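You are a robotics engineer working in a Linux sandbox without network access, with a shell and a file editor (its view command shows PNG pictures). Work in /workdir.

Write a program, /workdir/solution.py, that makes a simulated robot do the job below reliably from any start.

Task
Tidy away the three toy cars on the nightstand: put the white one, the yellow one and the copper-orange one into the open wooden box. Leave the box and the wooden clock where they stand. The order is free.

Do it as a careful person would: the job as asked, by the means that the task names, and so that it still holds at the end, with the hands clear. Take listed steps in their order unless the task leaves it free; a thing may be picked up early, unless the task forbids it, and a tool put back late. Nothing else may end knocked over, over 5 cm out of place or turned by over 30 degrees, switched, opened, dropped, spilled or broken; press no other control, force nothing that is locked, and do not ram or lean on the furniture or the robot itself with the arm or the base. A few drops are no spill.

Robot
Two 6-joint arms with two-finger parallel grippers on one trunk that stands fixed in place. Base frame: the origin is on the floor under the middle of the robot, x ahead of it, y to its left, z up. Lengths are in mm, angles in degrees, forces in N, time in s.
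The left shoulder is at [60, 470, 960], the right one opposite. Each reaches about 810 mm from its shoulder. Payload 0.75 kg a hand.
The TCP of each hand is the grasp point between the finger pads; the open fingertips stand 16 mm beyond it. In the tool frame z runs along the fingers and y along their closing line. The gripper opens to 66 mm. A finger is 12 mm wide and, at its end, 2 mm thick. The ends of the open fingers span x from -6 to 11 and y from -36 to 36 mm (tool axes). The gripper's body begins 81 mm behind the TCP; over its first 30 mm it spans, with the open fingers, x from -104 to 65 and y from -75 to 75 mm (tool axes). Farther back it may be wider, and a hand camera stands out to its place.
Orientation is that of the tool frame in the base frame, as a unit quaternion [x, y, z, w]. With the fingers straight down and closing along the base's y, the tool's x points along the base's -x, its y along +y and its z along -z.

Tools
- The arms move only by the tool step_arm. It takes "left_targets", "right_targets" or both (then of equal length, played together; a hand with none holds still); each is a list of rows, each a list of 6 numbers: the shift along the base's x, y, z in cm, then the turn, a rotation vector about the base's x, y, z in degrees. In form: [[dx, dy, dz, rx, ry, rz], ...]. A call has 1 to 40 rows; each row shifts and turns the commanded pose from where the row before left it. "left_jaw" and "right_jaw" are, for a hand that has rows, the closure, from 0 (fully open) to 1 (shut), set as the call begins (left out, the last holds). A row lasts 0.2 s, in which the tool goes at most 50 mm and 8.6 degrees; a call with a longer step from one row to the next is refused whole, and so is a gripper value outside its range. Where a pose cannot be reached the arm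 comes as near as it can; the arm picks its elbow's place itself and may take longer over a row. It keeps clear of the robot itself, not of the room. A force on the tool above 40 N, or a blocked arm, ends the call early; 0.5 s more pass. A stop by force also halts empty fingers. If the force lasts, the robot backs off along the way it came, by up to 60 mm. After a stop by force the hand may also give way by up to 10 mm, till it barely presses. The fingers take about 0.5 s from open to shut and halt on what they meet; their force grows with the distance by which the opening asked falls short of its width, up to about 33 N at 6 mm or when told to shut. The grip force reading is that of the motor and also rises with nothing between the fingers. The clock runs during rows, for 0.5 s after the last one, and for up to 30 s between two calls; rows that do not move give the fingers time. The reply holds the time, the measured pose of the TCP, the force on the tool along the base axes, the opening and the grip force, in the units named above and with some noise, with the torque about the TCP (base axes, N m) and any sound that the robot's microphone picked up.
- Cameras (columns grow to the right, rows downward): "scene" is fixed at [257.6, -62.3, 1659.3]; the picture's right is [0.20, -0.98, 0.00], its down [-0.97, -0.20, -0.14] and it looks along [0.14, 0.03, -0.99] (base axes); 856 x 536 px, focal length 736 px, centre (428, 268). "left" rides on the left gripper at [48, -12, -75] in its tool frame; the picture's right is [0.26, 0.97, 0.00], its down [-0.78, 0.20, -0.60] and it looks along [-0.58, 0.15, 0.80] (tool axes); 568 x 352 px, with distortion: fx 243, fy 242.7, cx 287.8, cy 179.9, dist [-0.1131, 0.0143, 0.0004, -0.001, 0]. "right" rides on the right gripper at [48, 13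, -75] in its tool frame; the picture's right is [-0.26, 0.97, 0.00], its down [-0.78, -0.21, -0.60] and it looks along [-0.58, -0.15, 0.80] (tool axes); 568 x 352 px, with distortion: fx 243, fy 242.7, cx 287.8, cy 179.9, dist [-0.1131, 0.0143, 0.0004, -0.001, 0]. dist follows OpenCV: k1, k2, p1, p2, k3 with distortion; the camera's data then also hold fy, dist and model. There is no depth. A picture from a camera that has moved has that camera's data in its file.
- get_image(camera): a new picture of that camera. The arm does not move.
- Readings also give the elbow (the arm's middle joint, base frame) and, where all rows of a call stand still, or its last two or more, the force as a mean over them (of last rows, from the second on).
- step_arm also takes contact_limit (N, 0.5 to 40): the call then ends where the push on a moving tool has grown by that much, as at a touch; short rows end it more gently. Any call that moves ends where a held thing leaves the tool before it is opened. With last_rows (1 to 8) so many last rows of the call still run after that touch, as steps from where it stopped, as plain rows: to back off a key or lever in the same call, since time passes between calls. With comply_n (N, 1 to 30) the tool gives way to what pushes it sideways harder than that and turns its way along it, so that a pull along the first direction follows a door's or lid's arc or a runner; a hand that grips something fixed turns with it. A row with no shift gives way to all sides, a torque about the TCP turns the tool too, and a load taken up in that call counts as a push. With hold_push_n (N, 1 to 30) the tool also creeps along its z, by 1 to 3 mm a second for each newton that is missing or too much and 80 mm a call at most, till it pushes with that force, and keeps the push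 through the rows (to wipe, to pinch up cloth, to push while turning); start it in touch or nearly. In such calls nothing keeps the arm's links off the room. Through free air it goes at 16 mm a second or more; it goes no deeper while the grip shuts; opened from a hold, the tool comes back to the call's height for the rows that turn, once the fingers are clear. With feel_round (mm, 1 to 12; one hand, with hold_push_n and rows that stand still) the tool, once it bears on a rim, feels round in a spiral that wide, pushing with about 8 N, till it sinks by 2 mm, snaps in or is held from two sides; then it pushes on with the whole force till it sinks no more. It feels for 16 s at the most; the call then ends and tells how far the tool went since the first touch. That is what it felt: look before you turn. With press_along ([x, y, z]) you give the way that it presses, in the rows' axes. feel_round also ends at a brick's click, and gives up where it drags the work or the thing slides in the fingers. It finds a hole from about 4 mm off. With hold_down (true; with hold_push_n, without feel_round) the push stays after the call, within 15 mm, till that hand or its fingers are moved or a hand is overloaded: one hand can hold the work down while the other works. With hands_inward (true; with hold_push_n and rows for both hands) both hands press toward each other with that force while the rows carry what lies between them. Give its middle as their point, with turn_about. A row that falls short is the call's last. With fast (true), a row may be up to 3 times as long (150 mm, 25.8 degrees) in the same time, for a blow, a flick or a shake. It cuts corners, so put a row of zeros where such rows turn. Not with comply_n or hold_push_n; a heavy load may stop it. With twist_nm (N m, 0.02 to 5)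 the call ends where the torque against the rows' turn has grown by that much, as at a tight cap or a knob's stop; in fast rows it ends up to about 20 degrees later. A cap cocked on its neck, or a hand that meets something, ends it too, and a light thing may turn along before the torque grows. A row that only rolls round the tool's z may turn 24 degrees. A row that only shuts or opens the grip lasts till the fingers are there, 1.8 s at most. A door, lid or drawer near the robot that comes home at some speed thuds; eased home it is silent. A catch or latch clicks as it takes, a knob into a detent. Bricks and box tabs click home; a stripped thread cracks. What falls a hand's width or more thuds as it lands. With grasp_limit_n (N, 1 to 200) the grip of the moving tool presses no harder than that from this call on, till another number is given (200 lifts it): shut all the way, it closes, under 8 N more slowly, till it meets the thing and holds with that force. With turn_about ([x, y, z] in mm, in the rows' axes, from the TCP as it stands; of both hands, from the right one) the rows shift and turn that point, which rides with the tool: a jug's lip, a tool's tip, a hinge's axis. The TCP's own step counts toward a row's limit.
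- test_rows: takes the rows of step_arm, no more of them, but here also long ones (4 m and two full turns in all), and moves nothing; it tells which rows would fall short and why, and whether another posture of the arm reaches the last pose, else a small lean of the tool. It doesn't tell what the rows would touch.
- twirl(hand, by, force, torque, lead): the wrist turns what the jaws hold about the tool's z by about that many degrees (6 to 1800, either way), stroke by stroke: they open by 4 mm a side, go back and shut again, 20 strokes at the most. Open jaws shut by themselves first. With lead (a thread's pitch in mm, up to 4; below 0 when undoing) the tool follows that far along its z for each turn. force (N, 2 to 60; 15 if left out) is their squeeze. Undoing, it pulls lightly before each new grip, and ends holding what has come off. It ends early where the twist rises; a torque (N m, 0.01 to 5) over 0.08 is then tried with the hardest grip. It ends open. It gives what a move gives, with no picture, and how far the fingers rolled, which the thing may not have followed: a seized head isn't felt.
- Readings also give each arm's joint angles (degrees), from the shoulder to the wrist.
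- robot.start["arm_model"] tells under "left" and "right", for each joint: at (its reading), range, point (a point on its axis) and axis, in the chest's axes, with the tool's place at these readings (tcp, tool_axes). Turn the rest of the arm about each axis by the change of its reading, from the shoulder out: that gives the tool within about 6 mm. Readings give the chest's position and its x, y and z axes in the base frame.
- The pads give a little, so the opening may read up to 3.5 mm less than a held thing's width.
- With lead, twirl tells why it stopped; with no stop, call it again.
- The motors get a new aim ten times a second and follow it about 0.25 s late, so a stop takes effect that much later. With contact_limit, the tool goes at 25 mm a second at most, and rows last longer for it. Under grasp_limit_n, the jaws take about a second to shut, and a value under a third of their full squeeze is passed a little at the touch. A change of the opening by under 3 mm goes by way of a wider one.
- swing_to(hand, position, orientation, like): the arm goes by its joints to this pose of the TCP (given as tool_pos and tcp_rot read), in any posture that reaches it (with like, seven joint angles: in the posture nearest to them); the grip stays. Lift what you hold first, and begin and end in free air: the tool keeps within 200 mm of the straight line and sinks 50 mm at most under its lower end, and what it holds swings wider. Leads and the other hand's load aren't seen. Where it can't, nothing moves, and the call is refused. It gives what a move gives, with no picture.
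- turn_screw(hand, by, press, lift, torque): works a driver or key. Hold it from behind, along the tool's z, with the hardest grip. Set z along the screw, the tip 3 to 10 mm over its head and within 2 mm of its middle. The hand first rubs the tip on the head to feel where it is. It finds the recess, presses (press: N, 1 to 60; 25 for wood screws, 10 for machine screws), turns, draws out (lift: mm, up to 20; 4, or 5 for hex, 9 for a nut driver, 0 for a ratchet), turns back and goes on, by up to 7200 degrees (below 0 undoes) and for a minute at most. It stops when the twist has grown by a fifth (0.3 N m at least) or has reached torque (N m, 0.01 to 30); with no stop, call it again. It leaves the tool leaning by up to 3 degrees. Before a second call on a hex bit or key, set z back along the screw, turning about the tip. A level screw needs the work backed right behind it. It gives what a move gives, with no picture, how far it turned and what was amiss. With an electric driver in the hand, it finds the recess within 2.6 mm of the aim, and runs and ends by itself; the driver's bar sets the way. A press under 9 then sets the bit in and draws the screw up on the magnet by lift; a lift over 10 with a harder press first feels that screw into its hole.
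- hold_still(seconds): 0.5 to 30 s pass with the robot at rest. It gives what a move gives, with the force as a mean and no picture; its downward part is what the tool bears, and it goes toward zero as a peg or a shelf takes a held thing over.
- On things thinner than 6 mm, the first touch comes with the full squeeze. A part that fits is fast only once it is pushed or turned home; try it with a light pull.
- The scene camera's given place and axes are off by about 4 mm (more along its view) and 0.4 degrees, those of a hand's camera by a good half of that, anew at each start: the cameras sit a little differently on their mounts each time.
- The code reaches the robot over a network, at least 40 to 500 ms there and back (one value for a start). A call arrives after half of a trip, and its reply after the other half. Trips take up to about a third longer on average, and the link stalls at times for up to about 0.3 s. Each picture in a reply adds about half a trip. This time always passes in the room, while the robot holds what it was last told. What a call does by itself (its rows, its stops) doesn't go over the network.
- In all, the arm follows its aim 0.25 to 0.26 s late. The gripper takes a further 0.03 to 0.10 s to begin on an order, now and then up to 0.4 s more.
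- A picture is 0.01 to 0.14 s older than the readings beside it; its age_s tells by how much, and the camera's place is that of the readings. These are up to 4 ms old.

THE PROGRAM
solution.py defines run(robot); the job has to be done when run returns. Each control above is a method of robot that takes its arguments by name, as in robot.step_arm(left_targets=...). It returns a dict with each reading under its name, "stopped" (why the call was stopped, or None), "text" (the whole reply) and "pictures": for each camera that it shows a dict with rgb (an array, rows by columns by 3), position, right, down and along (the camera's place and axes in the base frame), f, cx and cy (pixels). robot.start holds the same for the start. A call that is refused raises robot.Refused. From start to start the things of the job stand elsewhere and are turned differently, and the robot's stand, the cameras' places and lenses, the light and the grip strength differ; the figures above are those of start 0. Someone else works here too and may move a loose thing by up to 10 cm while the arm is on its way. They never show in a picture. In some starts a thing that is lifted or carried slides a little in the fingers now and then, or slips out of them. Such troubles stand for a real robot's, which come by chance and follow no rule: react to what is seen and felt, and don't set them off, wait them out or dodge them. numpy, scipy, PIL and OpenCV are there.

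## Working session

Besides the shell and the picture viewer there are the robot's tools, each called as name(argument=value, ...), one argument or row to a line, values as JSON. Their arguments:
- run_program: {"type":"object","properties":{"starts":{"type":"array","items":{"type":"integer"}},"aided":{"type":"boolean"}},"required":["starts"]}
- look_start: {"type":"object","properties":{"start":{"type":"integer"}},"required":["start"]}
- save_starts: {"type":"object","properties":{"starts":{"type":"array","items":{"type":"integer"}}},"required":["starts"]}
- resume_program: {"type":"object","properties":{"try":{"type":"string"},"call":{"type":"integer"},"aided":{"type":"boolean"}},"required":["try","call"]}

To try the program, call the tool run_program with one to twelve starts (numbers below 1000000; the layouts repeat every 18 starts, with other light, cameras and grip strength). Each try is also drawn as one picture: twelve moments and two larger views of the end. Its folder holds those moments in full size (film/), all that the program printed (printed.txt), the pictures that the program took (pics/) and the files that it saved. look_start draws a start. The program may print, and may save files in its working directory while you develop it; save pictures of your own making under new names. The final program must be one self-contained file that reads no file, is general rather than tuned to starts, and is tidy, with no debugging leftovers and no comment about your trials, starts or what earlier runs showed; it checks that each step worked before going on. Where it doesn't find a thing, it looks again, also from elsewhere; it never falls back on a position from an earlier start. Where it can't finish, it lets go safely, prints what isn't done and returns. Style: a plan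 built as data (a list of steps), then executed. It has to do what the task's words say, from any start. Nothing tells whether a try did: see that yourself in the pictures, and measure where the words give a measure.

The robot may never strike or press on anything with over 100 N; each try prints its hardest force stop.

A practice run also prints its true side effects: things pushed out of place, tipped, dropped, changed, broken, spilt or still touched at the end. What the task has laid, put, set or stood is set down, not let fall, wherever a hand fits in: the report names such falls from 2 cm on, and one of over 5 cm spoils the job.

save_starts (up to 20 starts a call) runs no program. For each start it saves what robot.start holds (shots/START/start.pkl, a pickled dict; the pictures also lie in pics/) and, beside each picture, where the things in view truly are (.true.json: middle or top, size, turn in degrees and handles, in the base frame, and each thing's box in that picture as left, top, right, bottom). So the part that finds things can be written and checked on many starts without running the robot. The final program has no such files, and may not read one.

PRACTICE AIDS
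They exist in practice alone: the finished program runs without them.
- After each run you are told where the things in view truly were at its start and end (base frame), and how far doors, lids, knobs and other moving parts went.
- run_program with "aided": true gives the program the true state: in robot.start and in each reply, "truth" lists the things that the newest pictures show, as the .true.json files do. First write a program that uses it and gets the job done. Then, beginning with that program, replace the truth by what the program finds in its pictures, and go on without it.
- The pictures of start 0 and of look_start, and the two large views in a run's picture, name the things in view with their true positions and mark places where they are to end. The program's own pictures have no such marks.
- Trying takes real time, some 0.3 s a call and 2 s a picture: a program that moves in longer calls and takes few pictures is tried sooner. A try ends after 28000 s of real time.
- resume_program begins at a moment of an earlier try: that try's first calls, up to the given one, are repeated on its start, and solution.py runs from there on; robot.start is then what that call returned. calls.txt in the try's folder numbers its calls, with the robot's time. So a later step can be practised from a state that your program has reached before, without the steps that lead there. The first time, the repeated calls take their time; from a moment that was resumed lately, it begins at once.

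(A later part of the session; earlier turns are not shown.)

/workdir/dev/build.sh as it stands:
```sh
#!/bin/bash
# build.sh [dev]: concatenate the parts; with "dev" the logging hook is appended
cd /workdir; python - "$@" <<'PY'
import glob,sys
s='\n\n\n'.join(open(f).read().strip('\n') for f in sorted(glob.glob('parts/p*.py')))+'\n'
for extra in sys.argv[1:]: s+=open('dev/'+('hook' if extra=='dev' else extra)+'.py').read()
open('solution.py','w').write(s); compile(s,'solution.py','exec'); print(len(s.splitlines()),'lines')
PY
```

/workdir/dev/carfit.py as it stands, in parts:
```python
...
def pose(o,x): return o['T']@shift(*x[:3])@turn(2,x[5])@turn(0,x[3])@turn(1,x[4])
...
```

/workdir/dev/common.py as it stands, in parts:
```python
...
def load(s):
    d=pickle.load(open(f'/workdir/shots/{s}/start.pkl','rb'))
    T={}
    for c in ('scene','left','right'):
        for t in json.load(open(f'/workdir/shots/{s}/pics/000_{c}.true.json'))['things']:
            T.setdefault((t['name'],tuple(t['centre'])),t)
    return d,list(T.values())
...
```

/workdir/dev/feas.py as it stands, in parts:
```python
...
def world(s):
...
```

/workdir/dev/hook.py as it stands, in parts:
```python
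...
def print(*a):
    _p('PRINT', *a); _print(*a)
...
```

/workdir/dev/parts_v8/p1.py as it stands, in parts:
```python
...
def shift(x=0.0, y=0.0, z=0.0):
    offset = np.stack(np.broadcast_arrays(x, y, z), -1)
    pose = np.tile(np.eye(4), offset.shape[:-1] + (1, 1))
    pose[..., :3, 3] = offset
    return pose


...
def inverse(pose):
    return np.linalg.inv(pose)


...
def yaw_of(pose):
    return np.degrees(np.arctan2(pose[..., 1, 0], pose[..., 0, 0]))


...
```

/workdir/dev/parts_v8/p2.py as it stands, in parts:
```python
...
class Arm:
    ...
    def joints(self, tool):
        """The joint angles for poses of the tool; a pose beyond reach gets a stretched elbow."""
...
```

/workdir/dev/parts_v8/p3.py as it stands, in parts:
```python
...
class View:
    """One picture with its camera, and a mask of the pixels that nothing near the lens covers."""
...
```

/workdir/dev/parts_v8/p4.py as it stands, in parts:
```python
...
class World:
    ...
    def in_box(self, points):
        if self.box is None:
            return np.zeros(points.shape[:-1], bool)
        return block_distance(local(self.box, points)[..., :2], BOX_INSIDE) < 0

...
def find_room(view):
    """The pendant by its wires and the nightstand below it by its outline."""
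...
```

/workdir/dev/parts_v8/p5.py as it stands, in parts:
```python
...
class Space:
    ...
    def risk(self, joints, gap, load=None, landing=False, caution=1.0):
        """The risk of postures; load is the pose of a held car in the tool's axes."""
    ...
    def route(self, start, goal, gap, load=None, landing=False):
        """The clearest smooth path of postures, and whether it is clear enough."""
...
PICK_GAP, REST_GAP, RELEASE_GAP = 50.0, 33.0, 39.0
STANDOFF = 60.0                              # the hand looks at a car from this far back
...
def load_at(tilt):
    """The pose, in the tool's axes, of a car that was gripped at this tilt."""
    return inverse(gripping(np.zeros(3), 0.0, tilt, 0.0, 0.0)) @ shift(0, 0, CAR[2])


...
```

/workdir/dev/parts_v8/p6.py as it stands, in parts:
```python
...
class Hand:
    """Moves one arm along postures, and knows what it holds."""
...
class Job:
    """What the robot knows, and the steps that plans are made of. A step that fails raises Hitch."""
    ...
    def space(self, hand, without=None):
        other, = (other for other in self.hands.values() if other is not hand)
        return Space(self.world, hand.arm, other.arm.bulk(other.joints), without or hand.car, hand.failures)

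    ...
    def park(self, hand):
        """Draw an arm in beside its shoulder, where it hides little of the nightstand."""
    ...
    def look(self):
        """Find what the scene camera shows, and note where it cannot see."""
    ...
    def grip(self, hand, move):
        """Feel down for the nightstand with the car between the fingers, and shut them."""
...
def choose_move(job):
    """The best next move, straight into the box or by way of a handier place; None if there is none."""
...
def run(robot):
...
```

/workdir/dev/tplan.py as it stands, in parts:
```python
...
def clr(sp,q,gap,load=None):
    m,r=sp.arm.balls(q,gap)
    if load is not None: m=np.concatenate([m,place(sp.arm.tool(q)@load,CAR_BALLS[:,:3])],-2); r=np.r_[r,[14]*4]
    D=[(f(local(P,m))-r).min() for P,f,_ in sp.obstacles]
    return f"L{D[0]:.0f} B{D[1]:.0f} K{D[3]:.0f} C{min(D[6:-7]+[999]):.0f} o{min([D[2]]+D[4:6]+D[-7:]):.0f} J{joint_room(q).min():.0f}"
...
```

View /workdir/runs/022_start206/film/09_755s.png

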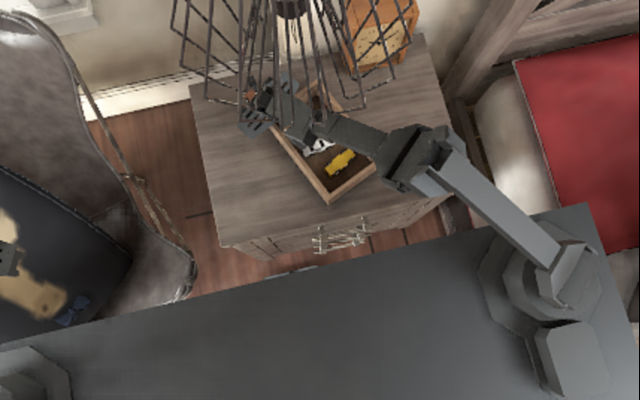

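```bash
cd /workdir/runs/022_start206/pics; python - <<'E'
import cv2,json,numpy as np
fs=['244_scene','253_right','257_right','287_right','307_scene','311_right']
ims=[]
for f in fs:
    im=cv2.resize(cv2.imread(f+'.png'),(640,400)); cv2.putText(im,f,(5,20),0,0.7,(0,255,255),2); ims.append(im)
    j=json.load(open(f+'.json')); print(f,{k:j[k] for k in ('position','along') if k in j})
cv2.imwrite('/workdir/dev/z.png',np.vstack([np.hstack(ims[i:i+2]) for i in (0,2,4)]))
E
ls | head -20
```

```text
244_scene {'position': [130.8, -84.8, 1706.4], 'along': [0.1802, -0.0429, -0.9827]}
253_right {'position': [541.1, -59.6, 846.7], 'along': [-0.0979, -0.0983, -0.9903]}
257_right {'position': [563.9, -60.9, 813.5], 'along': [-0.1551, -0.0182, -0.9877]}
287_right {'position': [445.3, -155.1, 882.4], 'along': [0.3975, 0.2444, -0.8845]}
307_scene {'position': [130.8, -84.8, 1706.4], 'along': [0.1802, -0.0429, -0.9827]}
311_right {'position': [303.5, -279.4, 951.1], 'along': [0.6953, 0.1457, -0.7038]}
000_left.json
000_left.png
000_right.json
000_right.png
000_scene.json
000_scene.png
001_scene.json
001_scene.png
008_scene.json
008_scene.png
009_scene.json
009_scene.png
018_right.json
018_right.png
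020_right.json
020_right.png
042_scene.json
042_scene.png
048_right.json
048_right.png
```

View /workdir/dev/z.png

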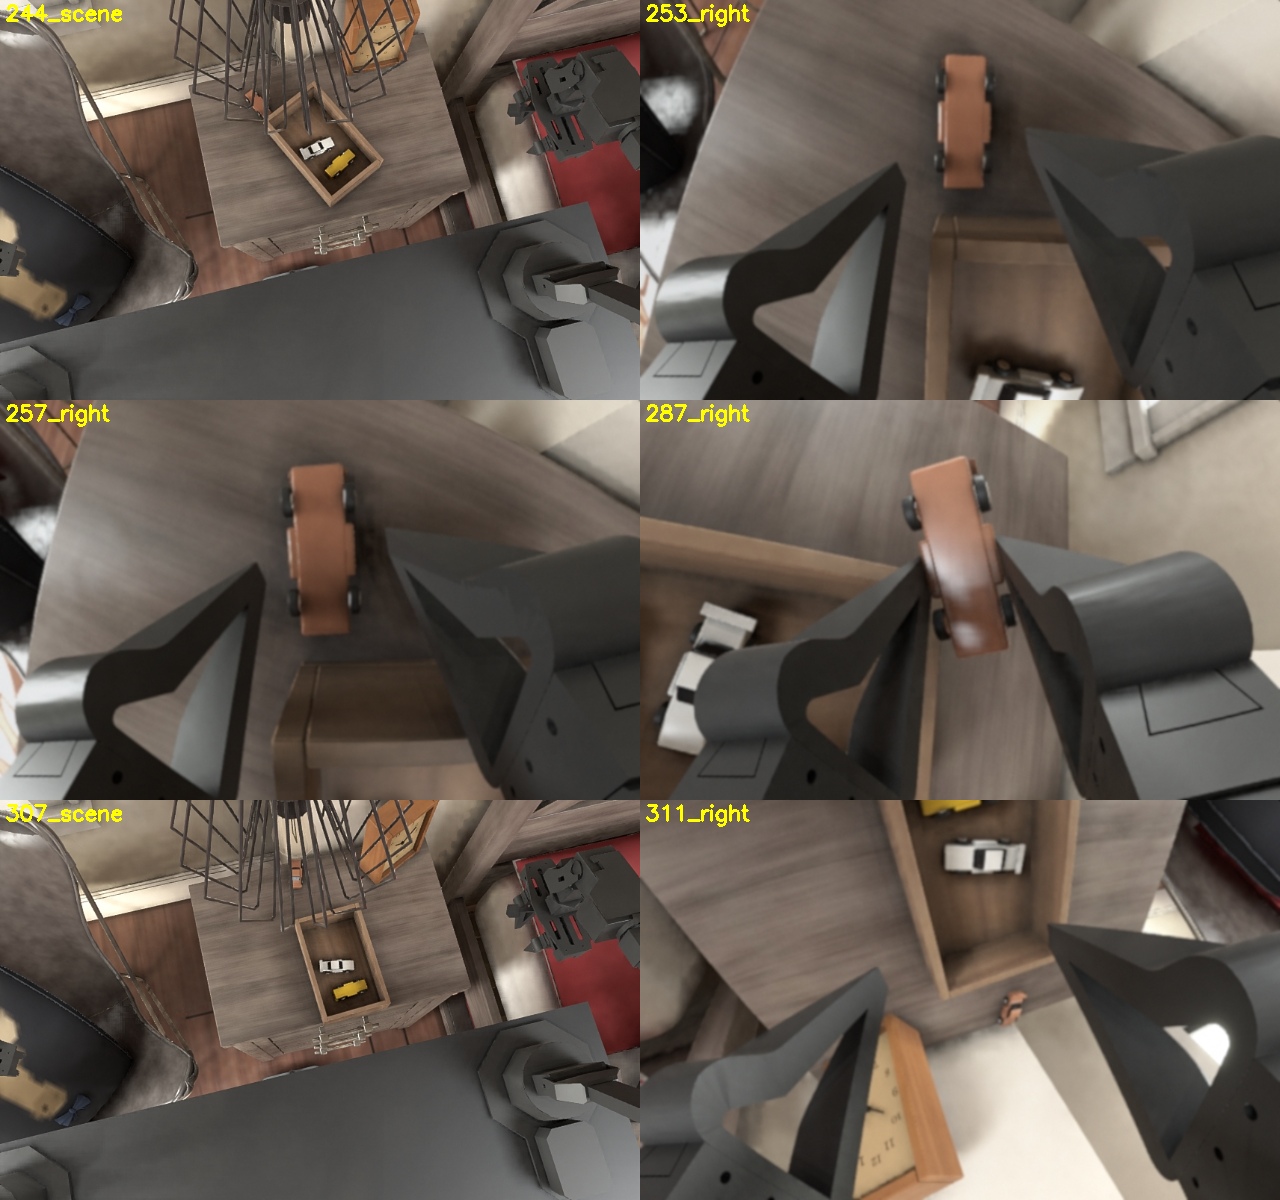

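```bash
cd /workdir/dev && ./build.sh dev; cat tr.sh; cat tcar.py; cat ed.py; cat pics.py; cat lib.py | head -40
```

```text
1845 lines
#!/bin/bash
grep -v "   off\|   gap\|\] [a-z_]*$\| clock \| route . ok.*peak 0\.[0-2]\|cal drift" /workdir/runs/$1/trace.txt | sed 's/ *[0-9]*r\]/]/' | cut -c1-${2:-150}
from pics import *
R,a,b=sys.argv[1],int(sys.argv[2]),int(sys.argv[3]); h=sys.argv[4]
log=runlog(R); last=None
for i in range(a,min(b,len(log))):
    n,kw,r=log[i]; T=[(t['centre'],t['yaw'],t.get('tilt')) for t in r.get('truth') or [] if 'toy' in t['name']]
    print(i,n[:4],kw.get('step'),r.get('t'),r.get(h+'_tool_pos'),r.get(h+'_finger_gap'),[x for x in T if x not in (last or [])], [l for l in r['text'].split('\n') if 'heard' in l.lower()],r.get('stopped') or ''); last=T
def sub(f,a,b):
    f='/workdir/parts/'+f+'.py' if '.' not in f else f
    s=open(f).read(); assert s.count(a)==1,(f,a,s.count(a)); open(f,'w').write(s.replace(a,b))
def between(f,a,z,b):
    f='/workdir/parts/'+f+'.py' if '.' not in f else f
    s=open(f).read(); assert s.count(a)==1,(f,a,s.count(a)); i=s.index(a); j=s.index(z,i+1); open(f,'w').write(s[:i]+b+s[j:])
# pics.py RUN [indices]: sheet of the pictures taken
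from lib import *
def runlog(r):
    r,_,s=str(r).partition(':')
    return pickle.load(open(glob.glob(f'/workdir/runs/{int(r):03d}_start{s or "*"}/log.pkl')[0],'rb'))
if __name__=='__main__':
    log=runlog(sys.argv[1]); want=[int(a) for a in sys.argv[2:]]; ims=[]; last=None
    for i,(n,kw,r) in enumerate(log):
        if n!='get_image': continue
        K=[(t['centre'][:2],t['yaw']) for t in r.get('truth',[]) if 'clock' in t['name']]
        if not want:
            print(i,kw['camera'],kw.get('step'),K if K!=last else '',end='; '); last=K or last
        if i in want:
            im=r['pictures'][kw['camera']]['rgb']
            if kw['camera']=='scene':
                v=View(r['pictures']['scene']); u=v.pixels(kw['world']['stand'][:3,3]).astype(int); x=int(np.clip(u[0]-284,0,856-568)); y=int(np.clip(u[1]-176,0,536-352)); im=im[y:y+352,x:x+568]
            im=im.copy(); cv2.putText(im,f"{i} {kw['camera']} {kw.get('step')}",(5,15),0,.5,(0,255,0)); ims.append(im)
    if ims:
        while len(ims)%3: ims.append(ims[0]*0)
        save('z.png',np.vstack([np.hstack(ims[i:i+3]) for i in range(0,len(ims),3)]))
import glob,sys,time
for _f in sorted(glob.glob('/workdir/parts/p*.py')): exec(compile(open(_f).read(),_f,'exec'))
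from common import load,save,pickle
def draw(im,view,pose,strokes,col,k=1):
    U=(view.pixels(place(pose,strokes.reshape(-1,3))).reshape(-1,2,2)+.5)*k-.5
    for a,b in (U*16).astype(int): cv2.line(im,tuple(a.tolist()),tuple(b.tolist()),col,1,cv2.LINE_AA,4)
```

resume_program(
  try="022_start206",
  call=210,
  aided=true,
)

```text
start 206: the program ran to its end; ended at 2218 s after 373 calls; force stops 0; side effects: car white on the floor; car copper was dropped, not set down; toy car was let fall 5 cm into its place; toy car was let fall 4 cm into its place; picture: runs/023_start206/film.png
truly, at the start (base frame, mm): toy car middle [319.0, 64.0, 703.0], turned 165.0 degrees; wooden box middle [432.0, -162.0, 724.0], turned 116.0 degrees; toy car middle [561.0, 46.0, 703.0], turned -166.0 degrees; toy car middle [478.0, -415.0, 703.0], turned -37.0 degrees; wooden clock middle [616.0, -323.0, 791.0], turned -90.0 degrees; rear wheel middle [339.0, 58.0, 697.0], turned to 0.0 degrees (shut 0.0, open 360.0); cage pendant middle [470.0, -130.0, 1248.0], turned -90.0 degrees; front wheel middle [299.0, 70.0, 697.0], turned to 0.0 degrees (shut 0.0, open 360.0); rear wheel middle [461.0, -402.0, 697.0], turned to 0.0 degrees (shut 0.0, open 360.0); front wheel middle [495.0, -428.0, 697.0], turned to 0.0 degrees (shut 0.0, open 360.0); front wheel middle [541.0, 41.0, 697.0], turned to -0.0 degrees (shut 0.0, open 360.0); rear wheel middle [581.0, 51.0, 697.0], turned to -0.0 degrees (shut 0.0, open 360.0)
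truly, at the end (base frame, mm): toy car middle [108.0, -502.0, 8.0], turned 72.0 degrees; wooden box middle [436.0, -158.0, 724.0], turned 116.0 degrees; toy car middle [520.0, -40.0, 703.0], turned -35.0 degrees; toy car middle [535.0, -274.0, 703.0], turned -51.0 degrees; wooden clock middle [616.0, -323.0, 791.0], turned -90.0 degrees; front wheel middle [552.0, -287.0, 705.0], turned to -95.0 degrees (shut 0.0, open 360.0); rear wheel middle [526.0, -254.0, 706.0], turned to -105.4 degrees (shut 0.0, open 360.0)
truly, parts that move: rear wheel turns from 0 (shut) to 360 (open) degrees: 0 at the start, 0 to 0 on the way, 0 at the end; front wheel turns from 0 (shut) to 360 (open) degrees: 0 at the start, 0 to 0 on the way, 0 at the end; rear wheel turns from 0 (shut) to 360 (open) degrees: 0 at the start, 0 to 0.1 on the way, 0.1 at the end; front wheel turns from 0 (shut) to 360 (open) degrees: 0 at the start, 0 to 0 on the way, 0 at the end; front wheel turns from 0 (shut) to 360 (open) degrees: -0 at the start, -0.6 to -0 on the way, -0.6 at the end; rear wheel turns from 0 (shut) to 360 (open) degrees: -0 at the start, -0 to -0 on the way, -0 at the end; top nightstand drawer slides from 0 (shut) to 250 (open) mm: -0 at the start, -0 to -0 on the way, -0 at the end; middle nightstand drawer slides from 0 (shut) to 250 (open) mm: 0 at the start, 0 to 0 on the way, 0 at the end
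Trouble: the yellow car slipped out of the fingers
Trouble: the yellow car slipped out of the fingers
Trouble: the right hand got a poor grip on the yellow car
Trouble: the white car is not where it should be
Trouble: the yellow car slipped out of the fingers
Not done. Cars not seen in the box: white, yellow, copper.
```

```bash
cd /workdir/dev; ./tr.sh 023_start206 170 | grep -v "cars r[1-9]" | head -30; grep -n "MOVE\|PRINT" ../runs/023_start206/trace.txt | cut -c1-200
```

```text
[  1    0s]  room (467,-126,-0|16) err(-3,4|-74) stand (458,-177,691|0) 0.30
[  3  683s]  room (467,-126,-0|16) err(-3,4|-74) stand (457,-177,691|0) 0.30
[  4  683s]  box (433,-157,691|116) err(-3,2|-0) 0.32
[  4  683s]  cars r0 w (417,87,701|180) err(-103,127|35) 0.31; y (445,-391,701|-88) err(-1,2|1) 0.68; c (515,-36,701|-32) err(-5,4|3) 0.57;
[  9  717s]  cars r0 w (280,-351,701|-2) err(-166,42|87) 0.22;
[ 16  747s]  cars r0 w (268,26,701|23) err(-252,66|58) 0.27;
[ 21  771s]  cars r0 w (271,-296,701|-103) err(-175,97|-14) 0.25;
[ 28  802s]  cars r0 w (350,-153,709|-146) err(-170,-113|69) 0.43;
[ 34  830s]  cars r0 w (277,-42,701|-47) err(-243,-2|-12) 0.25;
[ 42  866s]  cars r0 w (494,-61,701|-179) err(-26,-21|36) 0.00;
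[ 50  900s]  cars r0 w (645,-16,701|-94) err(125,24|-59) 0.30;
[ 55  927s]  cars r0 w (459,-75,701|-20) err(-61,-35|15) 0.21;
[ 57  944s] MOVE yellow right cost 0.27 skew 0 roll 0 tilt -15->-16 grip (444,-393,708|90) rest (384,-192,709|-56) BOX
[ 61  959s]  cars r0 y (444,-392,701|-91) err(-2,1|-2) 0.73;
[ 61  959s]  sighted (444,-391,698|-91) err(-2,2|-2) in tool [-5.2  0.4 71. ]
[ 63  963s]  cars r0 y (446,-391,701|-91) err(-0,2|-2) 0.75;
[ 63  963s]  sighted (445,-392,698|-91) err(-1,1|-2) in tool [ 1.1  0.5 31.9]
[ 63  963s] grip gripz 704.7 restz 717.0 tilt -15->-16 cost 0.26
[ 72  973s]    touch True z 710.3 3.5/7 2.6/7 0.1/17 0.2/-5 -0.2/-7 -0.4/-8 -0.2/-10
[ 73  975s]    shut 0.0 -> 26.5 [-0.1 -0.6  0.2]
[ 75  981s] STOPPED stopped in row 8 (right hand): the held thing left the tool; the commanded pose is now the measured one
[ 76  982s] PRINT Trouble: the yellow car slipped out of the fingers
[ 78  986s]  box (433,-157,691|116) err(-3,2|-0) 0.32
[ 78  986s]  cars r0 w (417,87,701|180) err(-103,127|35) 0.32; y (367,-335,701|-130) err(-4,1|2) 0.68; c (515,-36,701|-32) err(-5,4|3) 0.58;
[ 84 1020s]  cars r0 w (395,49,701|33) err(-125,89|68) 0.25;
[ 90 1047s]  cars r0 w (266,26,701|22) err(-254,66|57) 0.27;
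[ 95 1070s]  cars r0 w (268,-208,701|-90) err(-103,128|42) 0.29;
[102 1102s]  cars r0 w (348,-153,709|-146) err(-23,183|-14) 0.43;
[108 1130s]  cars r0 w (280,-42,701|-46) err(-240,-2|-11) 0.27;
[116 1165s]  cars r0 w (493,-60,701|177) err(-27,-20|32) 0.16;
122:[ 57  944s 1121r] MOVE yellow right cost 0.27 skew 0 roll 0 tilt -15->-16 grip (444,-393,708|90) rest (384,-192,709|-56) BOX
147:[ 76  982s 1162r] PRINT Trouble: the yellow car slipped out of the fingers
280:[137 1270s 1615r] MOVE yellow right cost 0.39 skew 0 roll 0 tilt 5->8 grip (366,-336,707|-134) rest (393,-180,709|-22) BOX
305:[159 1312s 1678r] PRINT Trouble: the yellow car slipped out of the fingers
425:[215 1572s 2082r] MOVE yellow right cost 1.53 skew 20 roll -5 tilt -40->-34 grip (437,-269,709|69) rest (470,-121,709|-63) BOX
462:[236 1622s 2145r] PRINT Trouble: the right hand got a poor grip on the yellow car
572:[289 1873s 2553r] MOVE white right cost 0.41 skew 5 roll 0 tilt -35->-28 grip (434,51,708|29) rest (473,-128,709|-73) BOX
585:[294 1891s 2579r] PRINT Trouble: the white car is not where it should be
630:[314 1987s 2725r] MOVE yellow right cost 0.36 skew 5 roll 0 tilt -25->-25 grip (456,-274,708|77) rest (396,-185,709|119) BOX
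655:[335 2031s 2776r] PRINT Trouble: the yellow car slipped out of the fingers
736:[369 2218s 3036r] PRINT Not done. Cars not seen in the box: white, yellow, copper.
```

View /workdir/runs/023_start206/film.png

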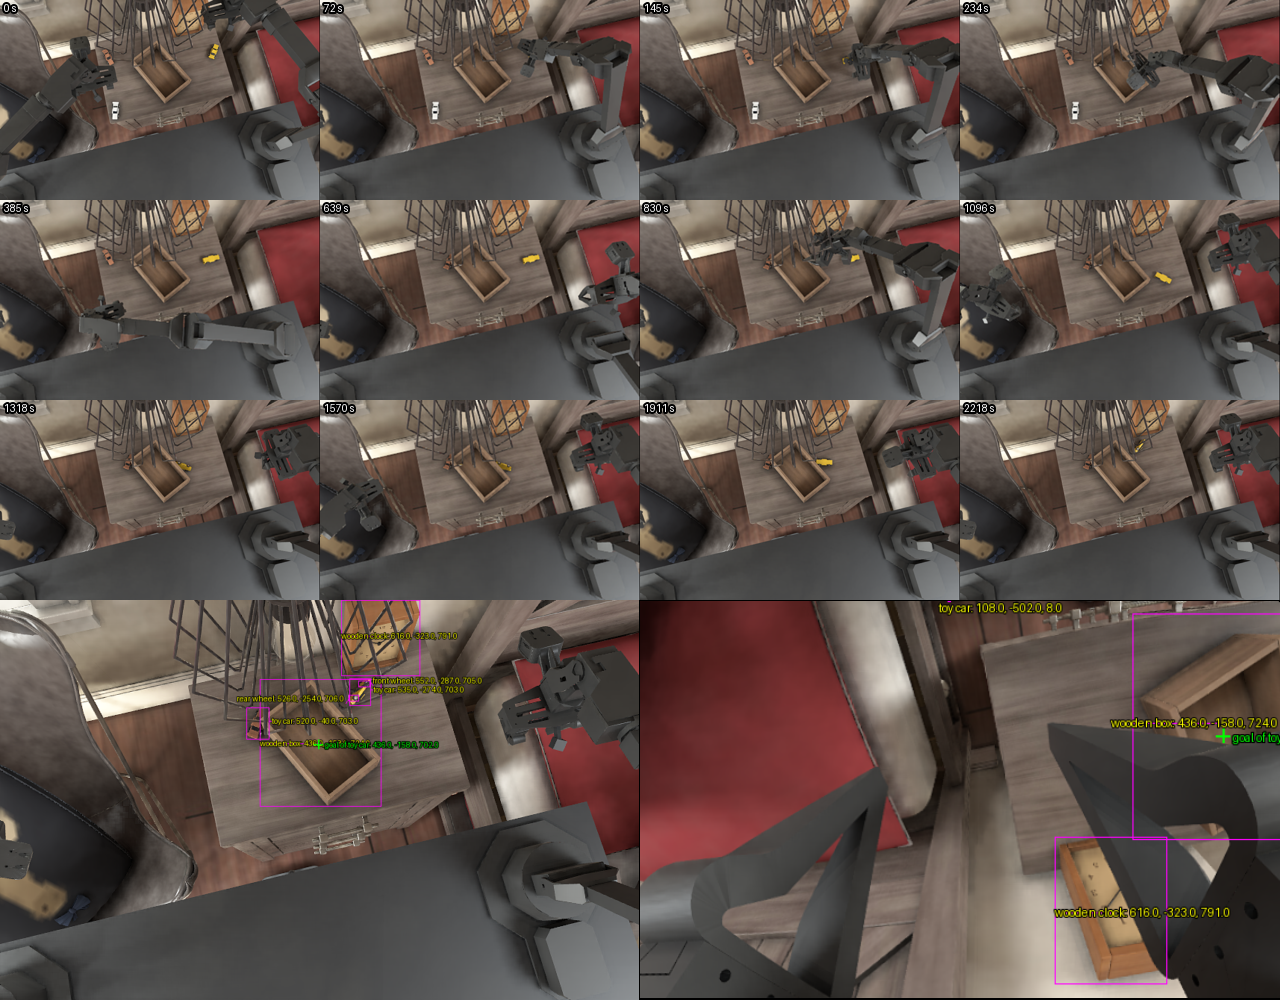

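```bash
cd /workdir/dev; cat common.py; cat ../runs/022_start206/pics/257_right.json | head -c 600; echo; cat tplan.py; ls ../shots | wc -l; ls ../shots | tr '\n' ' '
```

```text
import json,pickle,numpy as np,cv2
def load(s):
    d=pickle.load(open(f'/workdir/shots/{s}/start.pkl','rb'))
    T={}
    for c in ('scene','left','right'):
        for t in json.load(open(f'/workdir/shots/{s}/pics/000_{c}.true.json'))['things']:
            T.setdefault((t['name'],tuple(t['centre'])),t)
    return d,list(T.values())
def proj(p,X):
    X=np.asarray(X,float)-p['position']
    x,y,z=X@p['right'],X@p['down'],X@p['along']
    x=x/z;y=y/z
    if 'dist' in p:
        k1,k2,p1,p2,k3=p['dist']; r2=x*x+y*y; g=1+k1*r2+k2*r2*r2+k3*r2**3
        x,y=x*g+2*p1*x*y+p2*(r2+2*x*x),y*g+p1*(r2+2*y*y)+2*p2*x*y
    return np.stack([p['f']*x+p['cx'],p.get('fy',p['f'])*y+p['cy']],-1)
def ortho(p,z,x0,x1,y0,y1,res=1.0):
    xs=np.arange(x1,x0,-res); ys=np.arange(y1,y0,-res)
    X,Y=np.meshgrid(xs,ys,indexing='ij')
    uv=proj(p,np.stack([X,Y,np.full_like(X,z)],-1)).astype(np.float32)
    return cv2.remap(p['rgb'],uv[...,0],uv[...,1],cv2.INTER_LINEAR)
def save(name,im): cv2.imwrite('/workdir/dev/'+name,np.ascontiguousarray(im[...,::-1]))
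{"position": [563.9, -60.9, 813.5], "right": [0.3369, -0.9409, -0.0356], "down": [-0.9287, -0.3383, 0.1521], "along": [-0.1551, -0.0182, -0.9877], "f": 243.0, "cx": 287.8, "cy": 179.9, "fy": 242.7, "dist": [-0.1131, 0.0143, 0.0004, -0.001, 0], "model": "radial", "age_s": 0.029}
# tplan.py [-r] [-m SEED] layouts: dry run of the planner on the true world; -m moves one thing by up to 10 cm first
from lib import *
import os
CLK={0:(603,-372),6:(668,-305),9:(699,173)}
def true_world(s):
    d,T=load(s); g=lambda n:[t for t in T+load((s+18)%36)[1] if n in t['name']]
    L=g('pend')[0]; B=g('box')[0]; K=g('clock'); K=K[0]['centre'] if K else CLK[s%18]
    St=standing(*L['centre'][:2],TOP,L['yaw']+90)@shift(-10,-49)
    w=World(standing(*L['centre'][:2],0,0),St,standing(*B['centre'][:2],TOP,B['yaw']),standing(*K[:2],TOP+100,L['yaw']+90))
    C=g('toy'); C=[c for i,c in enumerate(C) if all(np.hypot(*np.subtract(c['centre'],o['centre'])[:2])>8 for o in C[:i])]; assert len(C)==3,(s,C)
    w.cars={n:standing(*c['centre'][:2],TOP+10,c['yaw']) for n,c in zip(PAINTS,C)}; w.rolls={n:0 for n in PAINTS}
    return d,w
def clr(sp,q,gap,load=None):
    m,r=sp.arm.balls(q,gap)
    if load is not None: m=np.concatenate([m,place(sp.arm.tool(q)@load,CAR_BALLS[:,:3])],-2); r=np.r_[r,[14]*4]
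    D=[(f(local(P,m))-r).min() for P,f,_ in sp.obstacles]
    return f"L{D[0]:.0f} B{D[1]:.0f} K{D[3]:.0f} C{min(D[6:-7]+[999]):.0f} o{min([D[2]]+D[4:6]+D[-7:]):.0f} J{joint_room(q).min():.0f}"
def disturb(w,rng,what):
    for _ in range(999):
        n=what or rng.choice(list(PAINTS)); a=rng.uniform(0,6.28); r=rng.uniform(50,100); P=shift(r*np.cos(a),r*np.sin(a))@(w.box if n=='box' else w.cars[n])@turn(2,rng.uniform(-30,30))
        pts=place(P,strokes_along(rectangle(BOX if n=='box' else CAR,0),8)[:,0])
        ok=block_distance(local(w.stand,pts),STAND).max()<-5 and block_distance(local(w.clock,pts),CLOCK[:2]).min()>15
        if n!='box': ok&=block_distance(local(w.box,pts),BOX).min()>15
        ok&=all(block_distance(local(c,pts),CAR[:2]).min()>15 and (n!='box' or block_distance(local(P,c[:3,3]),BOX)>0) for m,c in w.cars.items() if m!=n)
        if ok:
            if n=='box': w.box=P
            else: w.cars[n]=P
            return f'moved {n} to {P[:2,3].round()}'
def one(a):
    s,seed=a; d,w=true_world(s); job=Job(type('R',(),{'start':d})); job.world=w
    out=[f'=== {s} seed {seed} box {w.box[:2,3]} {yaw_of(w.box):.0f} '+(disturb(w,np.random.default_rng(seed*100+s),'box' if BOXMOVE else None) or '' if seed else '')]
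    Hand.follow=lambda h,p,pace=0:(setattr(h,'aim',p[-1]),setattr(h,'joints',p[-1]))
    for h in job.hands.values(): job.park(h)
    for it in range(8):
        if len(w.boxed_cars())==3: break
        t0=time.time(); m=choose_move(job)
        if m is None: out.append('  STUCK '+str({n:w.cars[n][:2,3].round().tolist() for n in w.cars if n not in w.boxed_cars()})); break
        h=job.hands[m.hand]; a=h.arm; sp=job.space(h,m.car); load=load_at(m.tilt); rest=m.rest; inb=w.in_box(rest.spots[:3,3])
        o=f"  {m.car[0]}{w.cars[m.car][:2,3].round().astype(int)} {m.hand[0]} {'BOX' if inb else 'rel'} {m.cost:.2f} s{wrap(np.degrees(np.arctan2(m.grip[1,1],m.grip[0,1]))-90-yaw_of(w.cars[m.car]),180):.0f} r{np.degrees(np.arcsin(m.grip[2,1])):.0f} {m.tilt:.0f}->{rest.tilts:.0f} at {(local(w.box,rest.spots[:3,3]) if inb else rest.spots[:3,3])[:2].round().astype(int)}"
        o+=' |grip '+clr(sp,a.joints(m.grip@shift(0,0,-np.arange(0,61,10.))),PICK_GAP)
        o+=' |rest '+clr(sp,a.joints(shift(0,0,np.array([0,12.]))@rest.tools),REST_GAP,load)
        if ROUTES:
          for tag,q0,q1,gap,ld,spp,lg in(('reach',h.aim,a.joints(m.grip@shift(0,0,-STANDOFF)),PICK_GAP,None,job.space(h),False),('carry',a.joints(shift(0,0,20)@m.grip),a.joints(rest.hovers),28,load,sp,False),('down',a.joints(rest.hovers),a.joints(shift(0,0,13)@rest.tools),28,load,sp,True)):
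            p,ok=spp.route(q0,q1,gap,ld,lg); pk=spp.risk(p,gap,ld,lg).max()
            if pk>.4: o+=f" |{tag} {'' if ok else 'BAD '}"+clr(spp,p,gap,ld)+f' {pk:.2f}'
        out.append(o); w.cars[m.car]=rest.spots
    return '\n'.join(out)
ROUTES='-r' in sys.argv; BOXMOVE='-b' in sys.argv
if __name__=='__main__':
    from multiprocessing import Pool
    A=[a for a in sys.argv[1:] if a not in('-r','-b')]; seeds=[0]
    if '-m' in A: i=A.index('-m'); seeds=[int(x) for x in A[i+1].split(',')]; del A[i:i+2]
    for o in Pool(int(os.environ.get("NP",2))).imap(one,[(int(a),sd) for sd in seeds for a in A or range(18)]): print(o,flush=True)
36
0 1 10 11 12 13 14 15 16 17 18 19 2 20 21 22 23 24 25 26 27 28 29 3 30 31 32 33 34 35 4 5 6 7 8 9 
```

save_starts(
  starts=[205,206,207],
)

```text
shots/205: start.pkl, pics/000_scene.true.json, pics/000_right.true.json, pics/000_left.true.json
shots/206: start.pkl, pics/000_scene.true.json, pics/000_right.true.json, pics/000_left.true.json
shots/207: start.pkl, pics/000_scene.true.json, pics/000_right.true.json, pics/000_left.true.json
```

```bash
cd /workdir/dev; cat > replay.py <<'E'
# helpers: rebuild a Job from the pictures of a try without a log
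from tplan import *
import json
def pic(run,name):
    d=json.load(open(f'/workdir/runs/{run}/pics/{name}.json')); d['rgb']=cv2.imread(f'/workdir/runs/{run}/pics/{name}.png')[...,::-1]; return d
class Fake:
    def __init__(s,run):
        s.run=run; s.start=pickle.load(open(f'/workdir/shots/{run.split("start")[1]}/start.pkl','rb')); s.next=None
    def get_image(s,camera): return {'pictures':{camera:pic(s.run,s.next)}}
def rebuilt(run,first,*scenes):
    r=Fake(run); job=Job(r); r.next='001_scene'; job.find_room()
    Hand.follow=lambda h,p,pace=0:(setattr(h,'aim',p[-1]),setattr(h,'joints',p[-1]))
    for h in job.hands.values(): job.park(h)
    r.next=first; job.find_room()
    for s in scenes: r.next=s; job.look()
    return job
def F(P): return 'None' if P is None else f"({P[0,3]:.0f},{P[1,3]:.0f},{P[2,3]:.0f}|{yaw_of(P):.0f})"
def tool_of(job,hand,name): return View(pic(job.robot.run,name)).pose@inverse(job.hands[hand].own_view.pose)
def desc(job,r): return r and f'{r.car} {r.hand} cost {r.cost:.2f} tilt {r.tilt:.0f}->{r.rest.tilts:.0f} grip {F(r.grip)} rest {F(r.rest.spots)} {"BOX" if job.world.in_box(r.rest.spots[:3,3]) else "TOW" if r.overhang else "relay"}'
E
cat > a7.py <<'E'
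from replay import *
np.set_printoptions(suppress=True,linewidth=200,precision=0)
job=rebuilt('022_start206','008_scene','009_scene','209_scene','244_scene'); w=job.world
print(F(w.box),F(w.clock),{n:F(p) for n,p in w.cars.items()},w.rolls)
h=job.hands['right']; a=h.arm
for n in ('253_right','257_right','287_right'): print(n,F(tool_of(job,'right',n)),a.joints(tool_of(job,'right',n)))
pickle.dump((w,h.aim,job.hands['left'].aim),open('/tmp/w206.pkl','wb'))
for i in range(6):
    m=choose_move(job); print(desc(job,m)); h=job.hands[m.hand]; a=h.arm
    sp=job.space(h); g=a.joints(m.grip@shift(0,0,-STANDOFF))
    p,ok=sp.route(h.aim,g,PICK_GAP); print('  reach',h.aim,g,ok,clr(sp,p,PICK_GAP),'%.2f'%sp.risk(p,PICK_GAP).max(), '%.2f'%sp.risk(g[None],PICK_GAP)[0])
    sp=job.space(h,m.car); q0,q1=a.joints(shift(0,0,20)@m.grip),a.joints(m.rest.hovers); ld=load_at(m.tilt)
    p,ok=sp.route(q0,q1,27,ld); print('  carry',q0,q1,ok,clr(sp,p,27,ld),'%.2f'%sp.risk(p,27,ld).max(),*['%.2f'%x for x in sp.risk(np.array([q0,q1]),27,ld)])
    h.failures.append(a.joints(m.grip))
E
export OMP_NUM_THREADS=1 OPENBLAS_NUM_THREADS=1; python a7.py
```

```text
(428,-161,691|116) (617,-322,791|-5) {'white': '(427,-149,709|-77)', 'yellow': '(382,-189,709|-63)', 'copper': '(559,-45,701|-156)'} {'white': 0, 'yellow': 180, 'copper': 180}
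253_right (537,-66,758|42) [  44.   54.   67.  -22.   34. -160.]
257_right (555,-61,725|35) [  42.   62.   58.  -15.   35. -161.]
287_right (480,-128,805|136) [ 26.  38. 102.  93.  37.   5.]
copper right cost 2.76 tilt -30->-26 grip (555,-46,714|48) rest (473,-135,709|-70) BOX
  reach [  0. -15. 125.   0.  75.  90.] [  47.   53.   70.  -33.   33. -152.] True L-2 B5 K144 C34 o61 J15 1.57 1.57
  carry [  45.   62.   57.  -29.   35. -158.] [ 28.  36. 110. 113.  34. -16.] False L14 B-3 K72 C15 o64 J2 1.97 1.04 0.00
copper right cost 2.80 tilt 30->35 grip (555,-46,714|-132) rest (491,-156,709|0) BOX
  reach [  0. -15. 125.   0.  75.  90.] [ 47.  53.  70. -33.  33.  28.] True L-3 B1 K144 C34 o58 J15 1.57 1.57
  carry [ 45.  62.  57. -29.  35.  22.] [  48.   36.  107. -102.   33.  141.] True L14 B1 K112 C61 o66 J5 1.05 1.05 0.03
copper right cost 2.96 tilt 30->35 grip (556,-48,712|-157) rest (491,-156,709|0) BOX
  reach [  0. -15. 125.   0.  75.  90.] [39. 51. 74.  9. 24.  5.] False L-10 B-4 K44 C39 o65 J3 4.40 2.29
  carry [39. 61. 60.  7. 28.  7.] [  48.   36.  107. -102.   33.  141.] False L-2 B-1 K7 C40 o24 J2 1.36 0.72 0.03
copper right cost 3.01 tilt -30->-26 grip (555,-46,714|48) rest (473,-135,709|-70) BOX
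  reach [  0. -15. 125.   0.  75.  90.] [  47.   53.   70.  -33.   33. -152.] True L-2 B5 K144 C34 o61 J15 1.57 1.57
  carry [  45.   62.   57.  -29.   35. -158.] [ 28.  36. 110. 113.  34. -16.] False L14 B-3 K72 C15 o64 J2 1.97 1.04 0.00
copper right cost 3.03 tilt -30->-26 grip (557,-48,714|31) rest (473,-135,709|-70) BOX
  reach [  0. -15. 125.   0.  75.  90.] [ 34.  52.  71.  32.  31. 155.] False L-5 B-3 K46 C42 o74 J13 3.91 1.72
  carry [ 36.  62.  58.  28.  33. 161.] [ 28.  36. 110. 113.  34. -16.] True L12 B9 K35 C39 o41 J6 0.46 0.46 0.00
copper right cost 3.05 tilt 30->35 grip (555,-46,714|-132) rest (491,-156,709|0) BOX
  reach [  0. -15. 125.   0.  75.  90.] [ 47.  53.  70. -33.  33.  28.] True L-3 B1 K144 C34 o58 J15 1.57 1.57
  carry [ 45.  62.  57. -29.  35.  22.] [  48.   36.  107. -102.   33.  141.] True L14 B1 K112 C61 o66 J5 1.05 1.05 0.03
```

View /workdir/runs/022_start207/film.png

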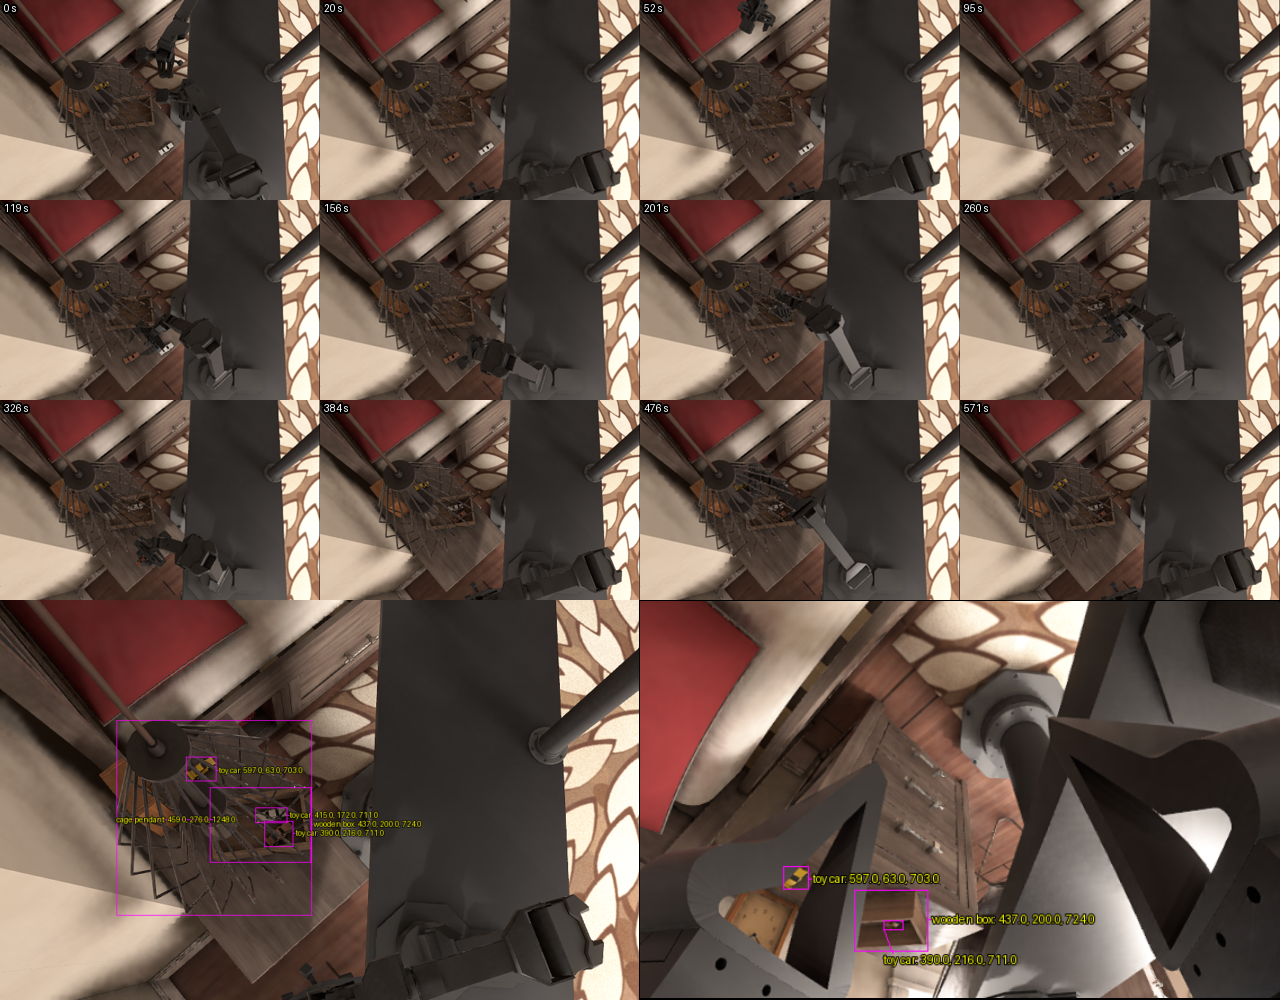

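```bash
cd /workdir/runs/022_start207; ls pics | grep png | tr '\n' ' '; echo; sed -n 120,201p calls.txt | awk '{printf "%s:%s:%s  ", $1,$2,substr($4,1,4)} NR%10==0{print ""}'; echo; cd ../022_start205;  ls pics | grep png | tr '\n' ' '
```

```text
000_left.png 000_right.png 000_scene.png 001_scene.png 011_scene.png 012_scene.png 019_right.png 026_scene.png 037_left.png 049_left.png 052_left.png 074_left.png 096_scene.png 105_left.png 118_left.png 120_left.png 140_left.png 161_left.png 168_scene.png 176_left.png 190_left.png 194_left.png 213_left.png 224_scene.png 232_left.png 
120:348.4:step  121:349.2:step  122:350.1:step  123:350.9:step  124:351.8:step  125:352.6:step  126:353.4:step  127:354.3:step  128:355.1:step  129:356.8:step  
130:358.4:step  131:362.4:step  132:362.5:get_  133:372.7:step  134:375.8:step  135:378.6:step  136:381.4:step  137:384.3:step  138:384.4:get_  139:400.6:step  
140:405.5:step  141:408.6:step  142:411.6:step  143:414.7:step  144:417.5:step  145:417.6:get_  146:424.6:step  147:427.6:step  148:430.7:step  149:433.7:step  
150:436.6:step  151:443.5:step  152:448.4:step  153:451.5:step  154:454.6:step  155:457.6:step  156:460.4:step  157:460.6:get_  158:466.2:step  159:467.3:step  
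160:468.3:step  161:468.5:get_  162:471.6:step  163:472.6:step  164:473.5:step  165:474.3:step  166:475.2:step  167:476.0:step  168:476.9:step  169:477.7:step  
170:478.6:step  171:479.4:step  172:480.2:step  173:481.1:step  174:481.9:step  175:482.8:step  176:483.6:step  177:484.5:step  178:486.1:step  179:486.3:get_  
180:489.5:step  181:491.0:step  182:497.7:step  183:500.4:step  184:505.3:step  185:508.6:step  186:511.6:step  187:514.8:step  188:517.8:step  189:518.0:get_  
190:534.9:step  191:539.7:step  192:542.8:step  193:545.8:step  194:548.9:step  195:551.7:step  196:551.8:get_  197:558.6:step  198:561.6:step  199:564.7:step  
200:567.7:step  201:570.6:step  
000_left.png 000_right.png 000_scene.png 001_scene.png 008_scene.png 009_scene.png 018_right.png 021_right.png 043_right.png 068_right.png 077_scene.png 082_right.png 088_scene.png 093_right.png 096_right.png 112_right.png 132_right.png 136_scene.png 141_left.png 143_left.png 168_scene.png 175_left.png 182_right.png 191_right.png 197_right.png 204_left.png 212_right.png 219_right.png 225_left.png 234_left.png 236_left.png 248_left.png 254_scene.png 260_left.png 267_left.png 269_left.png 281_left.png 287_scene.png 292_left.png 294_left.png 311_scene.png 317_left.png 324_left.png 326_left.png 347_scene.png 
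```

```bash
cd /workdir/dev; cat > sheet2.py <<'E'
import cv2,json,numpy as np,sys
run=sys.argv[1]; ims=[]
for f in sys.argv[2:]:
    im=cv2.resize(cv2.imread(f'/workdir/runs/{run}/pics/{f}.png'),(568,352)); cv2.putText(im,f,(5,20),0,0.7,(0,255,255),2); ims.append(im)
while len(ims)%3: ims.append(ims[0]*0)
cv2.imwrite('/workdir/dev/z.png',np.vstack([np.hstack(ims[i:i+3]) for i in range(0,len(ims),3)]))
E
python sheet2.py 022_start207 019_right 176_left 190_left 194_left 213_left 224_scene 232_left 168_scene; ls ../runs | grep -E "start(9|27|45|63|81|99)$"; for r in $(ls ../runs | grep -E "start(9|27|45|63|81|99)$"); do echo $r; grep "MOVE\|PRINT" ../runs/$r/trace.txt | cut -c1-170; done
```

```text
008_start9
009_start27
012_start27
014_start45
015_start63
017_start81
020_start99
008_start9
[ 20   60s   80r] PRINT Trouble: the left arm does not follow its path
[ 23   66s   97r] MOVE white left cost 0.87 tilt 20->14 grip (261,359,708|47) rest (391,213,709|29) BOX
[ 39  107s  142r] PRINT Trouble: the left arm was stopped: stopped in row 1 (left hand): the force on the tool passed its limit at 40 N (the readings are from after the s
[ 46  127s  177r] MOVE white left cost 0.92 tilt 20->21 grip (262,358,711|41) rest (397,212,709|19) BOX
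[ 93  225s  301r] MOVE yellow left cost 2.70 tilt -30->-33 grip (591,67,713|9) rest (422,167,709|180) BOX
[145  335s  462r] MOVE None
[145  335s  462r] PRINT Not done: not seen in the box: the copper car.
009_start27
[  8   22s   83r] MOVE white left cost 0.54 tilt -20->-25 grip (257,362,708|-140) rest (399,220,709|-163) BOX
[ 47  118s  252r] MOVE copper left cost 0.60 tilt 10->13 grip (414,414,710|31) rest (399,174,709|18) BOX
[ 89  217s  411r] MOVE yellow left cost 1.32 tilt 40->40 grip (574,66,707|178) rest (473,216,709|24) BOX
[110  267s  482r] PRINT Trouble: the box is not where it should be
[118  284s  512r] PRINT Trouble: the yellow car did not come to stand where it should
[125  296s  533r] PRINT Trouble: the yellow car did not come to stand where it should
[148  330s  588r] MOVE yellow left cost 0.45 tilt 40->35 grip (513,66,707|-180) rest (445,266,709|14) BOX
[154  356s  611r] PRINT Trouble: the yellow car is not where it should be
[161  374s  644r] MOVE yellow left cost 0.70 tilt 40->38 grip (547,126,707|-162) rest (446,257,709|10) BOX
[198  465s  787r] MOVE None
[198  465s  787r] PRINT All three cars are in the box.
012_start27
[  8   21s   56r] MOVE white left cost 0.56 skew 0 roll 0 tilt -25->-24 grip (257,363,708|-140) rest (394,217,709|-168) BOX
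[ 51  119s  215r] MOVE copper left cost 0.70 skew -5 roll 0 tilt -10->-16 grip (412,412,708|27) rest (393,175,709|-166) BOX
[101  222s  371r] MOVE yellow left cost 1.64 skew -20 roll -10 tilt 35->40 grip (587,73,712|-165) rest (472,225,709|36) BOX
[146  319s  508r] MOVE None
[146  319s  508r] PRINT All three cars are in the box.
014_start45
[  7   20s   62r] MOVE white left cost 0.56 skew 0 roll 0 tilt -25->-22 grip (258,364,708|-141) rest (392,219,709|-148) BOX
[ 11   47s   85r] PRINT Trouble: the white car is not where it should be
[ 16   62s  111r] MOVE copper left cost 0.50 skew -5 roll 0 tilt -25->-20 grip (410,410,708|26) rest (394,212,709|-147) BOX
[ 62  176s  265r] MOVE white left cost 1.84 skew -20 roll 5 tilt -40->-29 grip (200,274,709|-155) rest (412,176,709|174) BOX
[109  299s  434r] MOVE yellow left cost 1.74 skew -20 roll -10 tilt 35->38 grip (586,73,712|-167) rest (477,229,709|35) BOX
[126  350s  487r] PRINT Trouble: the left hand met something above the yellow car
[134  374s  526r] MOVE yellow left cost 1.94 skew -20 roll 10 tilt -35->-30 grip (586,73,712|13) rest (340,396,701|100) relay
[189  497s  658r] MOVE yellow left cost 0.33 skew 0 roll 0 tilt 35->39 grip (345,406,708|100) rest (467,236,709|43) BOX
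[232  607s  801r] MOVE None
[232  607s  801r] PRINT All three cars are in the box.
015_start63
[  8   20s   71r] MOVE white left cost 0.70 skew 0 roll 0 tilt -25->-21 grip (257,359,708|-140) rest (394,216,709|-138) BOX
[ 35   77s  149r] PRINT Trouble: the white car slid in the fingers
[ 40   87s  176r] MOVE copper left cost 0.50 skew 0 roll 0 tilt -20->-22 grip (410,408,708|33) rest (393,217,709|-160) BOX
[ 83  186s  360r] MOVE white left cost 0.73 skew 0 roll 0 tilt 30->25 grip (255,360,708|40) rest (437,181,709|-15) BOX
[123  279s  518r] MOVE yellow left cost 3.21 skew -15 roll -15 tilt 30->41 grip (586,74,714|-157) rest (483,230,709|40) BOX
[171  382s  677r] MOVE None
[171  382s  677r] PRINT All three cars are in the box.
017_start81
[  7   20s  177r] MOVE copper left cost 0.73 skew 0 roll 0 tilt -10->-14 grip (400,418,708|32) rest (365,224,709|-159) BOX
[ 53  133s  363r] PRINT Trouble: the copper car is not where it should be
[ 68  202s  523r] MOVE white left cost 0.54 skew 0 roll 0 tilt -25->-19 grip (246,371,708|-141) rest (402,185,709|-170) BOX
[113  300s  745r] MOVE yellow left cost 1.82 skew -20 roll -10 tilt 30->38 grip (570,80,712|-170) rest (472,230,709|36) BOX
[161  414s  957r] MOVE None
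[161  414s  957r] PRINT All three cars are in the box.
020_start99
[  7   19s  145r] MOVE white left cost 0.54 skew 0 roll 0 tilt -25->-26 grip (257,366,708|-141) rest (396,223,709|-157) BOX
[ 50  126s  423r] MOVE copper left cost 0.58 skew -5 roll 0 tilt -25->-31 grip (408,414,708|27) rest (416,180,709|-180) BOX
[ 93  235s  725r] MOVE yellow left cost 1.81 skew -20 roll -10 tilt 30->39 grip (580,80,712|-166) rest (472,237,709|39) BOX
[100  274s  767r] PRINT Trouble: the left hand has no good grip on the yellow car
[107  295s  898r] MOVE yellow left cost 2.20 skew -25 roll 10 tilt -30->-30 grip (580,80,712|9) rest (335,402,701|100) relay
[156  406s 1155r] MOVE yellow left cost 0.29 skew -5 roll 0 tilt 30->37 grip (324,408,708|97) rest (485,231,709|36) BOX
[195  503s 1337r] MOVE None
[195  503s 1337r] PRINT All three cars are in the box.
```

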